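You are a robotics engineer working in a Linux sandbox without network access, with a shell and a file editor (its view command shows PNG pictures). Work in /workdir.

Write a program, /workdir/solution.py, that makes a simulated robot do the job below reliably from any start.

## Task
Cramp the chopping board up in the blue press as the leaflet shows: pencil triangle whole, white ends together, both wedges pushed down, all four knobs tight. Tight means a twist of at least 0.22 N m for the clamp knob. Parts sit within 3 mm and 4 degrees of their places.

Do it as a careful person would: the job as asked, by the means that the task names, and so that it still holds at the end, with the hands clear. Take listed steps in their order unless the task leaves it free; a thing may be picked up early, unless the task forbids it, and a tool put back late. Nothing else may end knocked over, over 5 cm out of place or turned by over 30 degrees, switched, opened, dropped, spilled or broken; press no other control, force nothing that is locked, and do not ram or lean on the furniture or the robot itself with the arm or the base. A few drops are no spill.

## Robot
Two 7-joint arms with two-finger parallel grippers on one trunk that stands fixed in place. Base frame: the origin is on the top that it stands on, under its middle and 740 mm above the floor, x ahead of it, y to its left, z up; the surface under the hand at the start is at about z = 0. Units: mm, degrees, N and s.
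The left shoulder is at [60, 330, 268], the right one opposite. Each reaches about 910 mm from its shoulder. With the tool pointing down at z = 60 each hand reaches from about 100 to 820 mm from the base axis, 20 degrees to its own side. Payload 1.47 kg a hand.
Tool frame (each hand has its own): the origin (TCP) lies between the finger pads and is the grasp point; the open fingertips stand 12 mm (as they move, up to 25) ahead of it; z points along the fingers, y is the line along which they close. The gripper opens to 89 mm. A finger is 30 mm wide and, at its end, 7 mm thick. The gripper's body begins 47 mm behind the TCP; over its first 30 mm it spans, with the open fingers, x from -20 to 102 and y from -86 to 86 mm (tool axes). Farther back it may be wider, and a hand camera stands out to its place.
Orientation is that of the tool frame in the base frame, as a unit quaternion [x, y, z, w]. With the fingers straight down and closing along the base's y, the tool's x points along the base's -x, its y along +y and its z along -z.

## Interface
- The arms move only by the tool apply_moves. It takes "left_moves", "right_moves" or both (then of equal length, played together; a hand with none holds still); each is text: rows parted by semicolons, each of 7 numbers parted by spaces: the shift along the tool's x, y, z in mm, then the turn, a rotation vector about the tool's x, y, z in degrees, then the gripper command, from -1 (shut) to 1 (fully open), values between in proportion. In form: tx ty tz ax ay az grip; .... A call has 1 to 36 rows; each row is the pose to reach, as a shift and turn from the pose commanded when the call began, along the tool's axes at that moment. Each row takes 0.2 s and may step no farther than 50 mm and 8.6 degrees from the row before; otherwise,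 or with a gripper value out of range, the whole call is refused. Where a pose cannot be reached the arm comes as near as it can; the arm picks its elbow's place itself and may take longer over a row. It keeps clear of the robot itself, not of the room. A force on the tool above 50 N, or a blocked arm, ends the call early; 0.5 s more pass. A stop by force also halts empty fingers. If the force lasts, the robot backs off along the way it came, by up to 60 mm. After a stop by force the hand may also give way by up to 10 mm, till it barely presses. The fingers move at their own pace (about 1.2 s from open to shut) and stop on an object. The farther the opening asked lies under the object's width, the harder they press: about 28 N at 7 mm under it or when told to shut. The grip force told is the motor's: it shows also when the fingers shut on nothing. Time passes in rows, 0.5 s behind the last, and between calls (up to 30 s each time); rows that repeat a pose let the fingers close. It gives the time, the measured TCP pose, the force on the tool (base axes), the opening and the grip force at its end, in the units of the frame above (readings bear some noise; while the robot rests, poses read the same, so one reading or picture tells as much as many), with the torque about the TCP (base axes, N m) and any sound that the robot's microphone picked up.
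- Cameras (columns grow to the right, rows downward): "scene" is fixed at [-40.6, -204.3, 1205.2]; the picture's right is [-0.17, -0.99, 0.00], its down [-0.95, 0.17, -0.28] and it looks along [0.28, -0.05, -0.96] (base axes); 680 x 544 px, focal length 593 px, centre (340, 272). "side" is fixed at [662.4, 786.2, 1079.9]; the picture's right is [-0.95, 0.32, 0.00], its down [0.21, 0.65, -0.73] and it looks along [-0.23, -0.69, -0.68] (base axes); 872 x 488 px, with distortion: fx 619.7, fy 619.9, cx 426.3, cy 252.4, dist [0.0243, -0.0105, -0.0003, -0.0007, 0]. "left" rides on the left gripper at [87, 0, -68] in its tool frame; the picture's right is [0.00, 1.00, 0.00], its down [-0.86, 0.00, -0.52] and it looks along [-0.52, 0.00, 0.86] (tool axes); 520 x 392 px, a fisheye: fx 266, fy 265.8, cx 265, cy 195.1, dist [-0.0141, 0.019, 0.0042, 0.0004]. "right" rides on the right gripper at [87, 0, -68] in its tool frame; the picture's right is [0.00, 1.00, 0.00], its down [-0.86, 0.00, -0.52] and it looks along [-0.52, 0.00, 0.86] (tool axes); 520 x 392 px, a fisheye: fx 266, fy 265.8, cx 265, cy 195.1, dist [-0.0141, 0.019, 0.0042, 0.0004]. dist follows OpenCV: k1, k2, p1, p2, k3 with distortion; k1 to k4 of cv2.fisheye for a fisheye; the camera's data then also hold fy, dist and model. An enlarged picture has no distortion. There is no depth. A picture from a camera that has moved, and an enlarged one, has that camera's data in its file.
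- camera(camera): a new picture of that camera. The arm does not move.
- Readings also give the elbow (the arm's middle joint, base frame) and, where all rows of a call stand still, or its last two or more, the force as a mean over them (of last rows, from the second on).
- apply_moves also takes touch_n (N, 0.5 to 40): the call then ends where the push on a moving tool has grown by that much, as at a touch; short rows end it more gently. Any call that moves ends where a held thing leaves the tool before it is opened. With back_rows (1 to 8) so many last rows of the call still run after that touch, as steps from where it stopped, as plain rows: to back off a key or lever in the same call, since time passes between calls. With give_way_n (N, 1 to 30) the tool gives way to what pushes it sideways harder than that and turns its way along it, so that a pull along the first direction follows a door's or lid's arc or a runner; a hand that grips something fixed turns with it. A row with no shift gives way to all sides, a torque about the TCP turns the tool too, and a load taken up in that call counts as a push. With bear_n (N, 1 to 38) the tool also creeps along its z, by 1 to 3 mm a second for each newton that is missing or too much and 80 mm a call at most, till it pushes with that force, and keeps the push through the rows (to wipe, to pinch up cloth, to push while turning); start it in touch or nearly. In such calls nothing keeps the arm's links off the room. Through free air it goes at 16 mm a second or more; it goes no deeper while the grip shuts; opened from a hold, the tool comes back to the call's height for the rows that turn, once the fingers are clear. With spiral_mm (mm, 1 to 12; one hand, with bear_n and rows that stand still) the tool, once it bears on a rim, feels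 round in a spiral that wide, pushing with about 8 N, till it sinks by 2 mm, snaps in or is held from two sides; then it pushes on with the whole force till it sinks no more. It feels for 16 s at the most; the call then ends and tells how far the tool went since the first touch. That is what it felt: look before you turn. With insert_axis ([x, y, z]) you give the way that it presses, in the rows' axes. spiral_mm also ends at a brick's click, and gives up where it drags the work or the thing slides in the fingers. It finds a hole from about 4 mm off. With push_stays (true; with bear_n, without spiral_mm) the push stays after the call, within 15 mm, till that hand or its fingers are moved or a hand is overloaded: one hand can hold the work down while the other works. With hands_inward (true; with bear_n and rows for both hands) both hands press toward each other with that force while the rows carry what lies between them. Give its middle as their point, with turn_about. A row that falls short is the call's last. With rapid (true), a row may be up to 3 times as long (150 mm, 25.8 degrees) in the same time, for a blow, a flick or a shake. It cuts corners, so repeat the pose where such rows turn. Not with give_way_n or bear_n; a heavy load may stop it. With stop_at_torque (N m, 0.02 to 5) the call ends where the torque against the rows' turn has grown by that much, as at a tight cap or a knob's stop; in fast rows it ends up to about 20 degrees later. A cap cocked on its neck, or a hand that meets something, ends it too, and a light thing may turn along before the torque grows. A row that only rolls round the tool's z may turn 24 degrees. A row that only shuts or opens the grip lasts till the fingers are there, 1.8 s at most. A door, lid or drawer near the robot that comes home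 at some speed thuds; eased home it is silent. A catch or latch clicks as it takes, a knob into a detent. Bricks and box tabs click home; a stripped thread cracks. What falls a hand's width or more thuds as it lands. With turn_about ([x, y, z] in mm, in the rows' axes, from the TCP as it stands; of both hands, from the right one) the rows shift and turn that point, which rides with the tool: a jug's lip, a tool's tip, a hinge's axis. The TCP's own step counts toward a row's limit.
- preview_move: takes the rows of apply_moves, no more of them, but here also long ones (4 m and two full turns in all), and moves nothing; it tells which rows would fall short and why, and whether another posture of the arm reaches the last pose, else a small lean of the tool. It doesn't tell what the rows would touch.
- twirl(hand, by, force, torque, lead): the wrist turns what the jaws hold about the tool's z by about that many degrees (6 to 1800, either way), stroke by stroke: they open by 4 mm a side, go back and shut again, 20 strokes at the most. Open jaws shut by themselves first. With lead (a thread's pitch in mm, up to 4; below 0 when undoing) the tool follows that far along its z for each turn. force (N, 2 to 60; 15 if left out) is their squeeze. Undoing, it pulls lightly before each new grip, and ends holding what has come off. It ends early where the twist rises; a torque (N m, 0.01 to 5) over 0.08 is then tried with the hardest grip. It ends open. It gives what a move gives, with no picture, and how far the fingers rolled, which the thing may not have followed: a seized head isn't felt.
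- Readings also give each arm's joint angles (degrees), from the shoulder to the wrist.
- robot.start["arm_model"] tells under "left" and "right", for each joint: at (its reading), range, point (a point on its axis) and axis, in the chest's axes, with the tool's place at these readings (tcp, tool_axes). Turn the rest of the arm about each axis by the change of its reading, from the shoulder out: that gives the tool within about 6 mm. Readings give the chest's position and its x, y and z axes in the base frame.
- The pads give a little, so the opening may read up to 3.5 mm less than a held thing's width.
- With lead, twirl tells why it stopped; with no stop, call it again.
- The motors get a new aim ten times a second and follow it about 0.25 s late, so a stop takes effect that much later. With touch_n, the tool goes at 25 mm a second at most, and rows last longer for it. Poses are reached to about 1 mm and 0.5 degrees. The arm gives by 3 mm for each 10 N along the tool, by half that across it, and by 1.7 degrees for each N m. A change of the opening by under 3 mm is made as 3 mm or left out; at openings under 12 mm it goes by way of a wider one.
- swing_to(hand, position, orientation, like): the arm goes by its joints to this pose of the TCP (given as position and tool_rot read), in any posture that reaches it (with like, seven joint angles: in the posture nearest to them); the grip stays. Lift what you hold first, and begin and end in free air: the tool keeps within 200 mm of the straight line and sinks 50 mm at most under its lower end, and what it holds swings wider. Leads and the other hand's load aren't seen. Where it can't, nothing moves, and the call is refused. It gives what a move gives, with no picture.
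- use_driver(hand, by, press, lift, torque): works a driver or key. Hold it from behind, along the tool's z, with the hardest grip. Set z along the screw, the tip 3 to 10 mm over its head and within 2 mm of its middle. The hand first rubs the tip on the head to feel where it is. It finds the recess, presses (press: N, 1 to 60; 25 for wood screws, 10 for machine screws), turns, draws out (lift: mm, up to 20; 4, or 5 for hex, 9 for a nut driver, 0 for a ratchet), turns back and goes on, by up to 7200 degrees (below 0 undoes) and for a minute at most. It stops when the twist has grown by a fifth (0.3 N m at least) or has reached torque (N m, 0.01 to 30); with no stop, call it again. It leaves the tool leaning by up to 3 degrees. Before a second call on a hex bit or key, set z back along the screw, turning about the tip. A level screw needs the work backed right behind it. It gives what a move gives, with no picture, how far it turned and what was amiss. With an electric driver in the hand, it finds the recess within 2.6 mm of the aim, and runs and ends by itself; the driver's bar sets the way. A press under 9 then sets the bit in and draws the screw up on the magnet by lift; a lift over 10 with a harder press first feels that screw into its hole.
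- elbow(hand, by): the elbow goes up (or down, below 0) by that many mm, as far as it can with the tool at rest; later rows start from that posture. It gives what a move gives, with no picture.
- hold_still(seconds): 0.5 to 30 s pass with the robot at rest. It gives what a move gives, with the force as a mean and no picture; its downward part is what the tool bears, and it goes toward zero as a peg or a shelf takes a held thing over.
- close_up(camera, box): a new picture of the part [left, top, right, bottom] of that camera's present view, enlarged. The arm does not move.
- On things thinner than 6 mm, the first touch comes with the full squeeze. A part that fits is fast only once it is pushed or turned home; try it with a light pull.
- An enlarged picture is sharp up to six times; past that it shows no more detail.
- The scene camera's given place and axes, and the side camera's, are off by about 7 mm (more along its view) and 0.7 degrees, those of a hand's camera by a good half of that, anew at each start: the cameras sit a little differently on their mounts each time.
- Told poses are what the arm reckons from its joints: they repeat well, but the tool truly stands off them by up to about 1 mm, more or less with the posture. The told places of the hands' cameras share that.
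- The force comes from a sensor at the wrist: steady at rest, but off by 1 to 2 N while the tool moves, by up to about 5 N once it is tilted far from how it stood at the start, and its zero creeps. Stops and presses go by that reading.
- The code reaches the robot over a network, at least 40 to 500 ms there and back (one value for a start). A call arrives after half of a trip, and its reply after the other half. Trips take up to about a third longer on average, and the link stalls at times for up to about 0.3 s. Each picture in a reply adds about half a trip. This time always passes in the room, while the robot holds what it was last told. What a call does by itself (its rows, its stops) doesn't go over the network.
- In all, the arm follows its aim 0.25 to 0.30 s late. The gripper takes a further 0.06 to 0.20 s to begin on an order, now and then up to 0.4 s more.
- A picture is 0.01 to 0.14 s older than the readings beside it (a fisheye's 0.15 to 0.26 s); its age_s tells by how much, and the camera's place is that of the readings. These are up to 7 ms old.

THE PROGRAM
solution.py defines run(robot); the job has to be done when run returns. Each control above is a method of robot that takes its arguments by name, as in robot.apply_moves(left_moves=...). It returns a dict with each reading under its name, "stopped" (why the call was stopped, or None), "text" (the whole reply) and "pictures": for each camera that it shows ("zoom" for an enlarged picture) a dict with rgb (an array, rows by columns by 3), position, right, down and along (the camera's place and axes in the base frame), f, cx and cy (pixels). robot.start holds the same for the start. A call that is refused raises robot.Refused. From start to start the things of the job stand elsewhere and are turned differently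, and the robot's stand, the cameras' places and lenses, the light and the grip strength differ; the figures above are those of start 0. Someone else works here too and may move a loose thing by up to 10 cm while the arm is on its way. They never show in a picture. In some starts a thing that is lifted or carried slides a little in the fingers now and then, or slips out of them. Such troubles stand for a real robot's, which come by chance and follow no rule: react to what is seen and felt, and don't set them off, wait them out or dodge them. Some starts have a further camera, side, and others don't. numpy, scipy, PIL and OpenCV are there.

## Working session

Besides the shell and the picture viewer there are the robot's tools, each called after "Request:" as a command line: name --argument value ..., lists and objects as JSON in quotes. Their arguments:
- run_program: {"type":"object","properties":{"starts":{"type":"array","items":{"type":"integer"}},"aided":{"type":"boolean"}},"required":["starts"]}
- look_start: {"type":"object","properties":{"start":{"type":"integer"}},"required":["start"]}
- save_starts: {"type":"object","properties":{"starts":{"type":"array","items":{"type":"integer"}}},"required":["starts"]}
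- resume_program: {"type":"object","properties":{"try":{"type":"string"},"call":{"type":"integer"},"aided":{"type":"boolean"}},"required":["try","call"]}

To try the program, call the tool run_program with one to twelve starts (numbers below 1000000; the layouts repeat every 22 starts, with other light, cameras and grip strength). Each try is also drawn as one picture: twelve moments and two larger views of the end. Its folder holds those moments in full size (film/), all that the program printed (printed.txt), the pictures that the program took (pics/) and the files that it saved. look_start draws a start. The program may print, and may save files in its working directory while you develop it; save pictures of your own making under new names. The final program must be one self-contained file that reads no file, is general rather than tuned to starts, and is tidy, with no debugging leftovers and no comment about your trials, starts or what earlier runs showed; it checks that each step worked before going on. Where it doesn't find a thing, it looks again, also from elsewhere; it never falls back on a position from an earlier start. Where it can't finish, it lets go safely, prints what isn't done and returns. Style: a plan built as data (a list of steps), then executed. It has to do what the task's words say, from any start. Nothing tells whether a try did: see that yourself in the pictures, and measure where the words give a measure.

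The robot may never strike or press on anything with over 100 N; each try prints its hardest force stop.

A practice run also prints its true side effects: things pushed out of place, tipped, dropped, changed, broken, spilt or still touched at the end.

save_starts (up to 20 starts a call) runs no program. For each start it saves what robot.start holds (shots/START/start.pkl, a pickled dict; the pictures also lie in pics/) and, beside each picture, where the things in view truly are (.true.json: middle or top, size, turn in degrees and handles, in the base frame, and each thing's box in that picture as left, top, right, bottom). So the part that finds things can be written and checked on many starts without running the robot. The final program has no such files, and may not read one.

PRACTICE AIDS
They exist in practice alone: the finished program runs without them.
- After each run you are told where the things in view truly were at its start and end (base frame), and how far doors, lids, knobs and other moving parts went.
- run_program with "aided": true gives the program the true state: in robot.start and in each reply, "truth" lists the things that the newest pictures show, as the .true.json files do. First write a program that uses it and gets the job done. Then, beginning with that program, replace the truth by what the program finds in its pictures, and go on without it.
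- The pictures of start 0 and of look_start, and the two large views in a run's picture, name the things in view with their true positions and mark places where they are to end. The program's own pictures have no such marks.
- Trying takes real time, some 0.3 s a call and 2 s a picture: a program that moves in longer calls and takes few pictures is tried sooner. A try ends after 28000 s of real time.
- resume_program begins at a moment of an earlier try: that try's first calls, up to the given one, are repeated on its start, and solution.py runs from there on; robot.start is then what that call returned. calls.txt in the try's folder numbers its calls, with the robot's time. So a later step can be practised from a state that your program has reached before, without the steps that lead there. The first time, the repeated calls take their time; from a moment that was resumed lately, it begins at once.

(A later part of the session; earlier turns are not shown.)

```bash
cd /workdir && ls && wc -l src/*.py && cat build.sh && ./build.sh dev && wc -l solution.py
```

```text
build.sh
dev
log.sh
mont.py
pics
resume.sh
runs
shots
solution.py
src
start0
truth.json
v
  265 src/a_geo.py
  360 src/b_see.py
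  116 src/b_see2.py
  161 src/c_bench.py
  261 src/d_arm.py
  732 src/e_job.py
 1895 total
#!/bin/bash
cd /workdir
cat src/*.py > solution.py
[ "$1" = final ] || cat dev/hooks.py >> solution.py
for f in "${@:2}"; do cat $f >> solution.py; done
python3 -c "import solution" && wc -l solution.py
2002 solution.py
2002 solution.py
```

```bash
cd /workdir && cat src/e_job.py
```

```text
# ---------------------------------------------------------------- grasping

Grasp = namedtuple("Grasp", "score tool opening width at")
Style = namedtuple("Style", "offset leeway depth turns")
STYLES = {"stave": Style(20, 40, 13, (0,)), "strip": Style(10, 60, 12, (0, 180)), "bar": Style(0, 20, 14, (0, 180)),
          "wedge": Style(0, 0, 18, (0, 180)), "knob": Style(0, 3, 13, tuple(range(0, 360, 15)))}
PAD = np.array([(x, 0, z) for x in np.arange(-13.5, 14, 3) for z in np.arange(-28.5, 0, 3)])
PLAYS = ((10, 0), (6, 0), (6, 3), (6, -3), (3.5, 0), (4, 2), (4, -2), (2, 0))
ON_END, ON_EDGE = ([turned(**{axis: angle}) for angle in (90, -90)] for axis in "yx")
# How a part can be put down: upright, one turning move away from that, or two.
WAYS_DOWN = {"stave": ([np.eye(4)], ON_END, ON_EDGE + [FLIPPED]),
             "strip": ([np.eye(4), FLIPPED], ON_END, ON_EDGE),
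             "bar": ([np.eye(4), FLIPPED], ON_END, ON_EDGE),
             "wedge": ([np.eye(4)], [turned(y=90 - WEDGE_SLOPE), turned(y=WEDGE_SLOPE - 90)] + ON_EDGE, [FLIPPED]),
             "knob": ([np.eye(4)], ON_END + [turned(y=64), turned(y=-64)], [FLIPPED])}


def finger_room(tool, opening, things):
    points, fingers = hand_points(tool, opening), gripper(opening).fingers
    corners = [moved(inv(tool) @ thing.at, thing.shape.corners) for thing in things]
    return min([clearance(points, things, 8), 3 * points[:, 2].min()] + [fingers.distance(c).min() for c in corners])


def roomiest(options, things):
    """The best grasp that has room, from options of (cost, tool, width, the part's pose)."""
    best = None
    trials = [(min(play - abs(shift), 6) - option[0], play, shift, option) for option in options for play, shift in PLAYS]
    for bound, play, shift, (cost, tool, width, at) in sorted(trials, key=lambda trial: -trial[0]):
        if best and bound <= best.score:
            break
        room = min(finger_room(backed(tool, back) @ flat(y=shift), width + 2 * play, things) for back in (0, 45))
        score = min(bound, room - 0.5 - cost)
        if room > 0.8 and (best is None or score > best.score):
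            best = Grasp(score, tool @ flat(y=shift), width + 2 * play, width, at)
    return best


def best_grasp(arm, part, depth=None, pitch=0):
    """The best grasp from above with which a part that is about upright can be put in the press."""
    style, (_, width, height) = STYLES[part.kind], part.shape.size
    depth, options = depth or style.depth, []
    offsets = np.unique(np.linspace(-1, 1, 9 if style.leeway > 5 else 3) * style.leeway)
    for turn, offset, shallower in itertools.product(style.turns, offsets, (0, depth - 5.5)):
        at, tips = part.at @ flat(yaw=turn), depth - shallower - 0.13 * abs(pitch) - height / 2
        tool = backed(at @ DOWN @ pose((style.offset + offset, 0, tips), (0, pitch, 0)), fingertip(width))
        if tilt_of(at) < 30 and arm.reaches(tool) and arm.reaches(raised(tool, CARRY_HEIGHT - tool[2, 3])):
            cost = 0.8 * abs(offset) / max(style.leeway, 1) + 0.4 * shallower + 0.002 * abs(arm.polar(tool)[3])
            options.append((cost, tool, width, at))
    return roomiest(options, arm.obstacles(part))


def waists(part):
    """Where fingers can close on a part: its pose, a frame in it whose y is the closing line, and its width there."""
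    at, size = part.at, part.shape.size
    if part.kind == "knob":
        heading = np.degrees(np.arctan2(at[2, 1], at[2, 0]))
        turns = range(0, 180, 30) if abs(at[2, 2]) > 0.9 else [0]
        return [(at @ flat(yaw=heading + turn), flat(z=6.5), size[1]) for turn in turns]
    if part.kind == "wedge":
        return [(at, flat(z=18), size[1]), (at, flat(z=18, yaw=90), 17.5)]
    return [(at, flat(share * size[0]) @ turned(x=roll), size[1 + roll // 90])
            for share in (0, 0.15, -0.15, 0.3, -0.3) for roll in (0, 90)]


def ways_down(part, hold, width):
    """How a part that is held so can rest on the bench, each with the number of turning moves that it leaves to do."""
    for moves, rests in enumerate(WAYS_DOWN[part.kind]):
        for rest in rests:
            resting = raised(rest, -moved(rest, part.shape.corners)[:, 2].min())
            tool = resting @ inv(hold)
            if tilt_of(tool @ DOWN) < 62 and hand_points(tool, width)[:, 2].min() > 1:
                yield moves, resting


def loose_grasps(arm, part, most_moves=2):
    """Grasps at any slant that serve to put a part down again, as (moves left, grasp, resting), the best first."""
    groups, things = {}, arm.obstacles(part)
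    for (at, waist, width), sign in itertools.product(waists(part), (1, -1)):
        frame = at @ waist
        across = sign * frame[:3, 1]
        down = unit(across[2] * across - (0, 0, 1))
        frame[:3, :3] = np.array([np.cross(across, down), across, down]).T
        for pitch, aside, depth in itertools.product((0, *range(15, 56, 10), *range(-55, -14, 10)),
                                                     (0,) if part.shape.radius > 50 else (0, -8, 8), range(-6, 10, 3)):
            tips = frame @ turned(y=pitch) @ flat(aside, 0, depth)
            tool = backed(tips, fingertip(width))
            if tilt_of(tool @ DOWN) > 60 or not arm.reaches(tool):
                continue
            hold = inv(tool) @ at
            covered = 9 * (part.distance(moved(tips, PAD + (0, width / 2 - 1.5, 0))) < 0).sum()
            if (covered > 60 and GRIPPER_BODY.distance(moved(hold, part.shape.points)).min() > 5
                    and finger_room(tool, width, things) > 1.5):
                for moves, resting in ways_down(part, hold, width):
                    lean = max(tilt_of(tool @ DOWN), tilt_of(resting @ inv(hold) @ DOWN))
                    cost = 0.05 * lean + 0.03 * abs(waist[0, 3]) + 0.05 * abs(aside) + max(260 - covered, 0) / 80
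                    groups.setdefault((moves, tuple(resting.ravel()), sign), []).append((cost, tool, width, at))
    found = [(moves, roomiest(options, things), np.reshape(resting, (4, 4)))
             for (moves, resting, _), options in groups.items() if moves <= most_moves]
    return sorted((way for way in found if way[1]), key=lambda way: 7.5 * way[0] - way[1].score)


def pick_up(arm, part, grasp):
    arm.opening = grasp.opening
    arm.travel(arm.clear_of(grasp.tool))
    arm.grip(grasp.opening)
    if arm.feel(grasp.tool, 5, 5) and norm(arm.tool[:3, 3] - grasp.tool[:3, 3]) > 3:
        part.lose()
        raise Trouble(f"a finger met something beside the {part.name}")
    arm.grip(0)
    hold = inv(arm.tool) @ grasp.at
    hold[:3, :3], hold[1, 3] = (inv(grasp.tool) @ grasp.at)[:3, :3], 0
    if part.kind == "strip" and abs(arm.width + grasp.width - part.shape.size[1:].sum()) < 0.8:
        part.put(part.at @ turned(x=90))
        raise Trouble("the strip lies on another side than it seemed to")
    part.lose()
    if not -2.5 < arm.width - grasp.width < 1.3:
        raise Trouble(f"the fingers did not close on the {part.name} as they should")
    arm.held, arm.hold, arm.held_width = part, hold, arm.width
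    arm.lift(12)


def set_down(arm, at):
    part = arm.held
    arm.travel(arm.clear_of(arm.carrying(at)))
    arm.feel(arm.carrying(raised(at, -4)), 3, 1.5)
    arm.let_go(14)
    part.put(at)
    arm.move(arm.clear_of(arm.tool), 15)


# ---------------------------------------------------------------- the job

SURVEY = {"left": [(520, -30), (340, -30), (340, 220), (520, 220)],
          "right": [(340, -780), (520, -780), (520, -530), (340, -560), (440, -280)]}
SURVEY_HEIGHT = 430.0
THREAD_TOP, THREAD_PITCH = 79.5, 1.25
SEATING, TIGHT = 0.09, 0.32


class Job:
    """The two arms at the bench, and the skills that the plan's steps use."""

    def __init__(self, robot):
        self.bench = Bench()
        self.arms = {side: Arm(robot, side, self.bench) for side in ARM_BASES}
        self.arm, self.part = self.arms["right"], None

    @property
    def press(self):
        return self.bench.press.at

    def use(self, side):
        """That arm, with the other one out of its way."""
        for arm in self.arms.values():
            if arm.side != side:
                arm.park()
        return self.arms[side]

    # -- finding things

    def overview(self, arm, yaw=0):
        arm.opening, views = WIDE_OPEN, []
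        for x, y in SURVEY[arm.side]:
            arm.travel(arm.viewpoint(x, y, SURVEY_HEIGHT, yaw, 25))
            views.append(arm.look())
        return views

    def survey(self):
        bench = self.bench
        views = {}
        for side, arm in self.arms.items():
            views[side] = self.overview(self.use(side))
            arm.eye.learn_tint(views[side])
        all_views = views["left"] + views["right"]
        bench.find_press(all_views)
        bench.find_leaflet(all_views)
        for side, over in (("left", (50, 130, 200)), ("right", (30, 0, 190))):
            arm = self.use(side)
            radius, bearing, height = arm.polar(bench.press.at @ flat(*over))[:3]
            for twist in (-120, 0, 120):
                arm.travel(arm.from_polar(radius, bearing, height, twist, 0, 0))
                views[side].append(arm.look())
            bench.press.at, fit = calibrate(arm.eye, views[side], bench.press.at)
            if fit.support < 0.7:
                raise Trouble(f"the {side} camera does not see the press well")
        bench.find_leaflet(all_views)
        bench.find_rack(all_views)
        bench.find_parts(bench.parts, all_views, WHOLE_AREA)
        bench.mark_border()

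    def nearest_arm(self, point):
        return self.use("right" if norm(point[:2] - ARM_BASES["right"]) < 700 else "left")

    def search_near(self, part, point):
        """Looks round that point for the part, however it lies, and then once more from closer by."""
        views = []
        for height, reach, first in ((320, 170, 0), (170 + 0.7 * part.shape.radius, 30, 60)):
            arm = self.nearest_arm(point)
            for bearing in np.radians(first + np.array([0, 120, 240])):
                views.append(arm.look_at(point + 85 * np.array([np.cos(bearing), np.sin(bearing), 0]), 0, height))
                self.bench.refresh(views[-1])
            found = self.bench.find_fallen(part, views, around(point, reach + part.shape.radius))
            if not found or found[0][0] < 0.8 * GOOD_FIT:
                return False
            point = found[0][1][:3, 3]
        part.put(found[0][1])
        return True

    def search(self, part):
        """Looks for a part that is not where it was: close by first, then over the whole bench."""
        bench = self.bench
        if part.last_seen is not None and self.search_near(part, part.last_seen[:3, 3]):
            return
        views = [view for side in self.arms for view in self.overview(self.use(side), 20)]
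        bench.find_parts(bench.parts, views, WHOLE_AREA)
        if part.at is not None:
            return
        tried = []
        for _, at in bench.find_fallen(part, views, WHOLE_AREA):
            if len(tried) < 3 and all(norm(at[:3, 3] - point) > 100 for point in tried):
                tried.append(at[:3, 3])
                if self.search_near(part, tried[-1]):
                    return
        raise Trouble(f"the {part.name} is not to be found")

    def locate(self, arm, part, yaw):
        """Takes a close look at the part and its neighbours; tells whether it is still there."""
        before = part.at
        height = max(230, 0.95 * part.shape.size[0]) + max(part.top() - 60, 0)
        self.bench.refresh(self.use(arm.side).look_at(part.at[:3, 3], yaw, height))
        return part.at is not None and norm(part.at[:3, 3] - before[:3, 3]) < 15

    # -- fetching parts

    def choose(self, name, **grasping):
        """The step's part: the loose one of that name that is easiest to take. One that is lost is looked for."""
        def trouble(part):
            if part.at is None:
                return 1e6
            grasp = best_grasp(self.arm, part, **grasping)
            return norm(part.at[:2, 3] - self.arm.base) + (3000 if grasp is None else 200 * max(3 - grasp.score, 0))
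        if self.part is None:
            self.part = min((part for part in self.bench.parts if part.name == name and part.place is None), key=trouble)
        if self.part.at is None:
            self.search(self.part)
        return self.part

    def fetch(self, name, **grasping):
        """Takes a part up in the right hand; one that it can't take is first moved or turned."""
        arm = self.arm
        for _ in range(8):
            part = self.choose(name, **grasping)
            grasp = best_grasp(arm, part, **grasping)
            if grasp is None:
                self.rearrange(part, grasping)
            elif self.locate(arm, part, yaw_of(grasp.tool)) and (grasp := best_grasp(arm, part, **grasping)):
                return pick_up(arm, part, grasp)
        raise Trouble(f"the {name} can't be taken hold of")

    def spare_place(self, arm, part, hold, resting, moves, grasping):
        """A free place where the arm can put the part down so, and from which the right hand can go on with it."""
        def serves(at):
            there = Thing(part.name, part.kind, part.shape)
            there.put(at)
            if moves:
                return any(grasp.score > -1 for _, grasp, _ in loose_grasps(self.arm, there, moves - 1))
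            grasp = best_grasp(self.arm, there, **grasping)
            return grasp and grasp.score > 4.5 and self.arm.reaches(raised(grasp.tool, 170))

        def reachable(at):
            tool = at @ inv(hold)
            return (arm.reaches(tool) and arm.reaches(raised(tool, 140)) and (not moves or 370 < self.arm.polar(at)[0] < 540)
                    and min(arm.room(raised(tool, 25), 20, hold, part), 4 * finger_room(raised(tool, 3), 60, things)) >= 12)
        lying = part.at
        part.lose()
        things = self.bench.things()
        places = itertools.chain(*(filter(reachable, self.bench.free_places(part, resting, room)) for room in (60, 35, 18)))
        place = next(filter(serves, itertools.islice(places, 60 if moves else None)), None)
        part.at = lying
        return place

    def rearrange(self, part, grasping):
        """Moves a part to a better place, and turns it toward upright as far as one grasp allows."""
        def plan(arm):
            for moves, grasp, resting in loose_grasps(arm, part)[:8]:
                place = self.spare_place(arm, part, inv(grasp.tool) @ grasp.at, resting, moves, grasping)
                if place is not None:
                    return grasp, place
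        for arm in sorted(self.arms.values(), key=lambda arm: norm(part.at[:2, 3] - arm.base) - 150 * arm.handed):
            if plan(arm):
                if self.locate(arm, part, yaw_of(part.at)) and (move := plan(arm)):
                    pick_up(arm, part, move[0])
                    set_down(arm, move[1])
                return
        if self.locate(self.nearest_arm(part.at[:3, 3]), part, yaw_of(part.at)):
< truncated lines 296-391 >
...e) @ pose((0, 0, fingertip(arm.width))))[2, 3]

        def over(x, y, z):
            return arm.carrying(self.press @ flat(x, y, max(z, drop)) @ place)
        arm.move(over(-back, -max(gap, 4), 27))
        if arm.feel(over(-back, -max(gap, 4), 4), 3) and arm.held_at()[2, 3] > place[2, 3] + max(drop, 4) + 2:
            raise Trouble(f"the {part.name} met something above the rails")
        if back and not arm.feel(over(7, -gap, 4), 3, 1):
            raise Trouble(f"the {part.name} did not reach the back fence")
        arm.feel(over(self.in_press(arm.held_at())[0, 3] - 1 if back else 0, -gap, -3), 3, 1.5)
        arm.let_go(3.5)
        arm.lift(45)

    def shove(self, part, place, gap, x):
        """Pushes the part toward the side fence with one fingertip, from that gap to its place."""
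        arm, face = self.arm, place[1, 3] - part.shape.size[1] / 2
        start, depth = face - gap - 2.5, place[2, 3] + part.shape.size[2] / 2 - 5
        arm.opening = 80
        finger = turned(x=12) @ DOWN @ pose((0, -arm.opening / 2, -fingertip(arm.opening)))

        def tip_at(y, z):
            return self.press @ flat(x, y, z) @ finger
        arm.travel(tip_at(start, 100), 0)
        arm.move(tip_at(start, 66))
        arm.grip(arm.opening)
        if arm.feel(tip_at(start, depth), 4) and (arm.tool @ inv(finger))[2, 3] > depth + 2:
            raise Trouble(f"the finger did not get behind the {part.name}")
        arm.feel(tip_at(face + 5, depth), 5, 2)
        reached = self.in_press(arm.tool @ inv(finger))[1, 3]
        part.at = self.press @ flat(y=reached - face) @ place
        arm.follow([tip_at(reached - 2, depth + up) for up in (2, 20, 45)])
        return face - reached

    def lay(self, name, y, depth, gap, floor=0, shoves=(0,)):
        arm, part = self.arm, self.choose(name, depth=depth)
        place = flat(0, y, RAIL_TOP + part.shape.size[2] / 2)
        if self.lies_near(part, place, (25, 30, 1.5, 6)):
            self.drag(self.use("right"), part, (self.press @ flat(y=-1) @ place - part.at)[:3, 3] * (1, 1, 0))
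        else:
            self.fetch(name, depth=depth)
            self.lower_onto_rails(place, gap, floor)
        for _ in range(3):
            for x in shoves:
                self.shove(part, place, max(gap, 10), x)
            self.inspect(part, place)
            if self.lies_near(part, place, (2.2, 2.2, 1, 1.5)):
                return self.done(part, place)
            self.drag(arm, part, (self.press @ place - part.at)[:3, 3] * (1, 1, 0))
        raise Trouble(f"the {part.name} does not lie at its place")

    def true_up(self):
        """Looks at each laid stave and strip once more, and slides any whose ends have got out of line."""
        for part in sorted((part for part in self.bench.parts if part.place is not None), key=lambda part: part.place[1, 3]):
            for _ in range(3):
                self.inspect(part, part.place, 0.35)
                off = self.offset(part, part.place)[0]
                if abs(off) < 2.2:
                    break
                self.drag(self.arm, part, -off * self.press[:3, 0])
            else:
                raise Trouble(f"the {part.name} does not get into line")

    # -- wedges

    def wedge(self, x):
        arm, part = self.arm, self.choose("wedge")
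        place = flat(x, -134, 21, -90) @ turned(y=WEDGE_SLOPE) @ flat(z=30)

        def over(height, y=0):
            return arm.carrying(self.press @ flat(y=y) @ place @ flat(z=height))
        self.fetch("wedge")
        arm.travel(over(55))
        arm.check_hold()
        for y in (0, -1.5, 1.5, -3, 3):
            arm.move(over(35, y))
            arm.feel(over(2, y), 4, 2)
            if arm.held_at()[2, 3] < place[2, 3] + 22:
                break
        else:
            raise Trouble("the wedge does not enter the gap")
        arm.press(over(2), 9)
        arm.let_go(10)
        arm.lift(40)
        self.done(part, place)

    def on_wedge(self, at, depth, opening):
        """The tool pose with the fingertips that far below the top of a wedge."""
        tools = [backed(at @ flat(z=30 - depth, yaw=turn) @ DOWN, fingertip(opening)) for turn in (0, 180)]
        return min(tools, key=lambda tool: abs(self.arm.polar(tool)[3]))

    def push_down(self, wedge):
        """Presses the wedge home with shut fingers; returns how far it then stands above its place."""
        arm, tool = self.arm, self.on_wedge(self.press @ wedge.place, 0, 0)
        arm.opening = 0
        arm.travel(backed(tool, 30))
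        arm.grip(0)
        if not arm.feel(backed(tool, -8), 2, 1.5):
            raise Trouble("the wedge is not felt at its place")
        arm.press(raised(tool, -1), 42, 5)
        height = arm.tool[2, 3] - tool[2, 3]
        arm.lift(25)
        return height

    def slide_wedge(self, wedge, by):
        """Takes a driven wedge by its head and slides it along the gap."""
        arm, tool = self.arm, self.on_wedge(wedge.at, 8, 30)
        arm.opening = 40
        arm.travel(backed(tool, 25))
        arm.grip(40)
        if not arm.feel(tool, 5):
            arm.grip(0)
            arm.press(flat(*by * self.press[:3, 0]) @ arm.tool, 35, 2, np.sign(by) * self.press[:3, 0])
            arm.grip(40)
        arm.lift(25)

    def seat_wedges(self):
        """Sees that both wedges stand at their places, and presses them home."""
        wedges = [part for part in self.bench.parts if part.kind == "wedge"]
        for wedge in wedges:
            self.push_down(wedge)
            for _ in range(3):
                self.inspect(wedge, wedge.place, 0.35)
                off = self.offset(wedge, wedge.place)[0]
                if abs(off) < 2:
                    break
                self.slide_wedge(wedge, -off)
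        if max(self.push_down(wedge) for wedge in wedges) > 1.5:
            raise Trouble("a wedge does not go down")

    # -- bars

    def over_studs(self, place):
        """Lowers the held bar over its studs; where it catches on them, it is rubbed to and fro till it goes on."""
        arm, entered = self.arm, STUD_TOP - BOARD_TOP - 6

        def over(height, x=0, y=0):
            return arm.carrying(self.press @ flat(x, aside + y, height) @ place)

        def height():
            return arm.held_at()[2, 3] - place[2, 3]

        def rub(level, x, y):
            arm.follow([over(level, x * k / 3, y * k / 3) for k in (0, 1, 2, 3, 3, 2, 1, 0, -1, -2, -3, -3, -2, -1, 0)])
        for aside in sorted(np.arange(-5, 6) * 1.7, key=abs):
            arm.travel(over(entered + 16), 0)
            if arm.feel(over(entered), 4, 2):
                rub(height() - 2, 3, 0)
                if arm.feel(over(entered), 4, 2):
                    continue
            rub(entered, 2.5, 0)
            for stroke in ((0, 2.5), (2.5, 0), (0, 3.5), (0, 0)):
                arm.feel(over(-4), 7, 2.5)
                if height() < 4:
                    return
                rub(height() - 2, *stroke)
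            break
        arm.move(over(entered + 16), 5)
        raise Trouble("the bar does not go over the studs")

    def bar(self, x, pitch):
        arm, part = self.arm, self.choose("bar", pitch=pitch)
        place = flat(x, 0, (BOARD_TOP + BAR_TOP) / 2, -90)

        if not self.lies_near(part, place, (3, 3, 4, 2)):
            self.fetch("bar", pitch=pitch)
            self.over_studs(place)
            arm.let_go(10)
            arm.lift(50)
        self.inspect(part, place)
        if not self.lies_near(part, place, (3, 4, 1, 1)):
            part.lose()
            raise Trouble("the bar does not lie at its place")
        self.done(part, place)

    # -- knobs

    def on_stud(self, x, y, bottom):
        """Tool poses that hold a knob on that stud, as a function of the twist, and how far the twist may go."""
        tool = self.press @ flat(x, y, bottom + 30 - STYLES["knob"].depth + fingertip(35))
        radius, bearing, height = self.arm.polar(tool)[:3]

        def twisted(twist):
            return self.arm.from_polar(radius, bearing, height, twist, 0, 0)
        hand = gripper(45).points
        limit = next(limit for limit in range(150, 0, -10) if all(
            clearance(moved(twisted(twist), hand), COLUMNS + [self.bench.leaflet], 12) >= 12
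            for twist in range(-limit, limit + 1, 10)))
        return twisted, limit

    def start_knob(self, x, y):
        self.fetch("knob")
        arm, part = self.arm, self.part
        twisted, limit = self.on_stud(x, y, STUD_TOP)

        def over(height, twist, shift=(0, 0)):
            knob = self.press @ flat(x + shift[0], y + shift[1], STUD_TOP + 15 + height)
            return arm.carrying(flat(*knob[:3, 3], yaw_of(twisted(twist))))
        arm.travel(over(25, limit))
        arm.check_hold()
        for shift in ((0, 0), (1.5, 0), (-1.5, 0), (0, 1.5), (0, -1.5)):
            arm.travel(over(8, limit, shift))
            if not arm.feel(over(-9, limit, shift), 3, 1.5):
                raise Trouble("the knob does not meet the stud")
            arm.bear(4)
            height = arm.held_at()[2, 3] - STUD_TOP - 15
            arm.follow([over(height, twist, shift) for twist in np.linspace(limit, -limit, 40)[1:]], 0, bear_n=4)
            if arm.feel(raised(arm.tool, 6), 7, 1):
                break
        else:
            raise Trouble("the knob does not take to the thread")
        arm.let_go(10)
        self.done(part, flat(x, y, BAR_TOP + 15))
        part.height = THREAD_TOP - THREAD_PITCH * limit / 180

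    def knob_on(self, x, y):
        return next(part for part in self.bench.parts
                    if part.kind == "knob" and part.place is not None and np.allclose(part.place[:2, 3], (x, y)))

    def take_knob(self, knob, twist):
        """Grips a knob on its stud, with the hand twisted so."""
        arm, (twisted, _) = self.arm, self.on_stud(*knob.place[:2, 3], knob.height)
        if norm(arm.tool[:2, 3] - twisted(0)[:2, 3]) > 6:
            arm.opening = 45
            arm.travel(raised(twisted(twist), 25))
            arm.grip(45)
        else:
            arm.grip(45)
            arm.roll(arm.polar(arm.tool)[3] - twist, 24)
            arm.move(raised(twisted(twist), 3))
        if arm.feel(twisted(twist), 5) and arm.tool[2, 3] > twisted(0)[2, 3] + 3:
            raise Trouble("a finger met the knob's top")
        arm.grip(0)
        if abs(arm.width - 34.5) > 2.5:
            raise Trouble("the knob is not felt on its stud")

    def wind(self, knob, depth, step):
        """Turns a knob in strokes by that depth, down or up; tells whether it met something on the way down."""
        arm, goal = self.arm, knob.height - depth
        limit = self.on_stud(*knob.place[:2, 3], knob.height)[1]
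        while abs(knob.height - goal) > 0.03:
            stroke = np.clip(360 * (knob.height - goal) / THREAD_PITCH, -2 * limit, 2 * limit)
            self.take_knob(knob, stroke / 2)
            met = arm.roll(stroke, step, **({"stop_at_torque": SEATING} if depth > 0 else {}))
            if met:
                met = arm.roll(18, 2, stop_at_torque=SEATING)
                stroke = stroke / 2 - arm.polar(arm.tool)[3]
            knob.height -= THREAD_PITCH * stroke / 360
            if met:
                return True
        return False

    def leave_knob(self):
        self.arm.grip(45)
        self.arm.lift(40)

    def run_down(self, x, y):
        knob = self.knob_on(x, y)
        self.wind(knob, knob.height - BAR_TOP - 0.8, 24)
        self.leave_knob()

    def even_up(self, x):
        """Seats both knobs of a bar so that it lies flat: the first to meet it tips it, and is eased off again."""
        first, second = self.knob_on(x, -STUD_Y), self.knob_on(x, STUD_Y)
        for knob in (first, second):
            if not self.wind(knob, 5, 9):
                raise Trouble("a knob does not meet its bar")
            if knob is first:
                self.wind(first, min(first.height - second.height, 0) / 6 - 0.08, 9)
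            self.leave_knob()

    def tighten(self, x, y):
        arm, knob = self.arm, self.knob_on(x, y)
        for _ in range(4):
            self.take_knob(knob, 60)
            twists = [0, 0]
            arm.roll(90, 2.5, stop_at_torque=0.6 * TIGHT)
            while arm.polar(arm.tool)[3] > -60:
                arm.roll(3, 1.5)
                twists.append(arm.moment[2])
                if np.median(twists[-3:]) > TIGHT or (np.array(twists) > 0.8 * TIGHT).sum() > 12:
                    return self.leave_knob()
        raise Trouble("a knob does not get tight")

    def withdraw(self):
        for arm in self.arms.values():
            if arm.held:
                arm.feel(raised(arm.tool, -arm.tool[2, 3]), 3)
                arm.let_go(14)
                arm.lift(60)
            arm.opening = WIDE_OPEN
            arm.park()


# ---------------------------------------------------------------- the plan

Step = namedtuple("Step", "what skill details")
STUDS = [(x, y) for x in (STUD_X, -STUD_X) for y in (STUD_Y, -STUD_Y)]
PLAN = [
    Step("survey the bench", Job.survey, {}),
    Step("lay a strip at the side fence", Job.lay, dict(name="strip", y=134, depth=12, gap=16.5)),
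    *[Step(f"lay stave {k + 1}", Job.lay, dict(name=f"stave {k + 1}", y=STAVE_PLACES[k], depth=13, gap=16.5))
      for k in range(5)],
    Step("lay stave 6", Job.lay, dict(name="stave 6", y=STAVE_PLACES[5], depth=9, gap=10.5, floor=45.5)),
    Step("lay the second strip", Job.lay, dict(name="strip", y=-122, depth=6.5, gap=1, floor=51, shoves=(76, -76))),
    Step("see that the ends are in line", Job.true_up, {}),
    Step("drive the back wedge", Job.wedge, dict(x=34)),
    Step("drive the front wedge", Job.wedge, dict(x=-34)),
    Step("push both wedges down", Job.seat_wedges, {}),
    Step("put on the back bar", Job.bar, dict(x=STUD_X, pitch=0)),
    Step("put on the front bar", Job.bar, dict(x=-STUD_X, pitch=25)),
    Step("see that the wedges are still home", Job.seat_wedges, {}),
    *[Step(what, skill, dict(x=x, y=y)) for x, y in STUDS
      for what, skill in (("start a knob on its stud", Job.start_knob), ("run the knob down", Job.run_down))],
    *[Step("seat a bar's knobs evenly", Job.even_up, dict(x=x)) for x in (STUD_X, -STUD_X)],
    *[Step("tighten a knob", Job.tighten, dict(x=x, y=y)) for x, y in 2 * STUDS[::-1]],
    Step("take the hands away", Job.withdraw, {}),
]
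ATTEMPTS = 6


def attempt(action):
    """Runs the action; tells whether it went through."""
    try:
        action()
        return True
    except Trouble as trouble:
        print(trouble)
        return False


def run(robot):
    job = Job(robot)
    for number, step in enumerate(PLAN):
        for _ in range(ATTEMPTS):
            if attempt(lambda: step.skill(job, **step.details)):
                break
            attempt(job.recover)
        else:
            attempt(job.withdraw)
            print("Not done:", "; ".join(step.what for step in PLAN[number:]))
            return
    print("The board is cramped up.")
```

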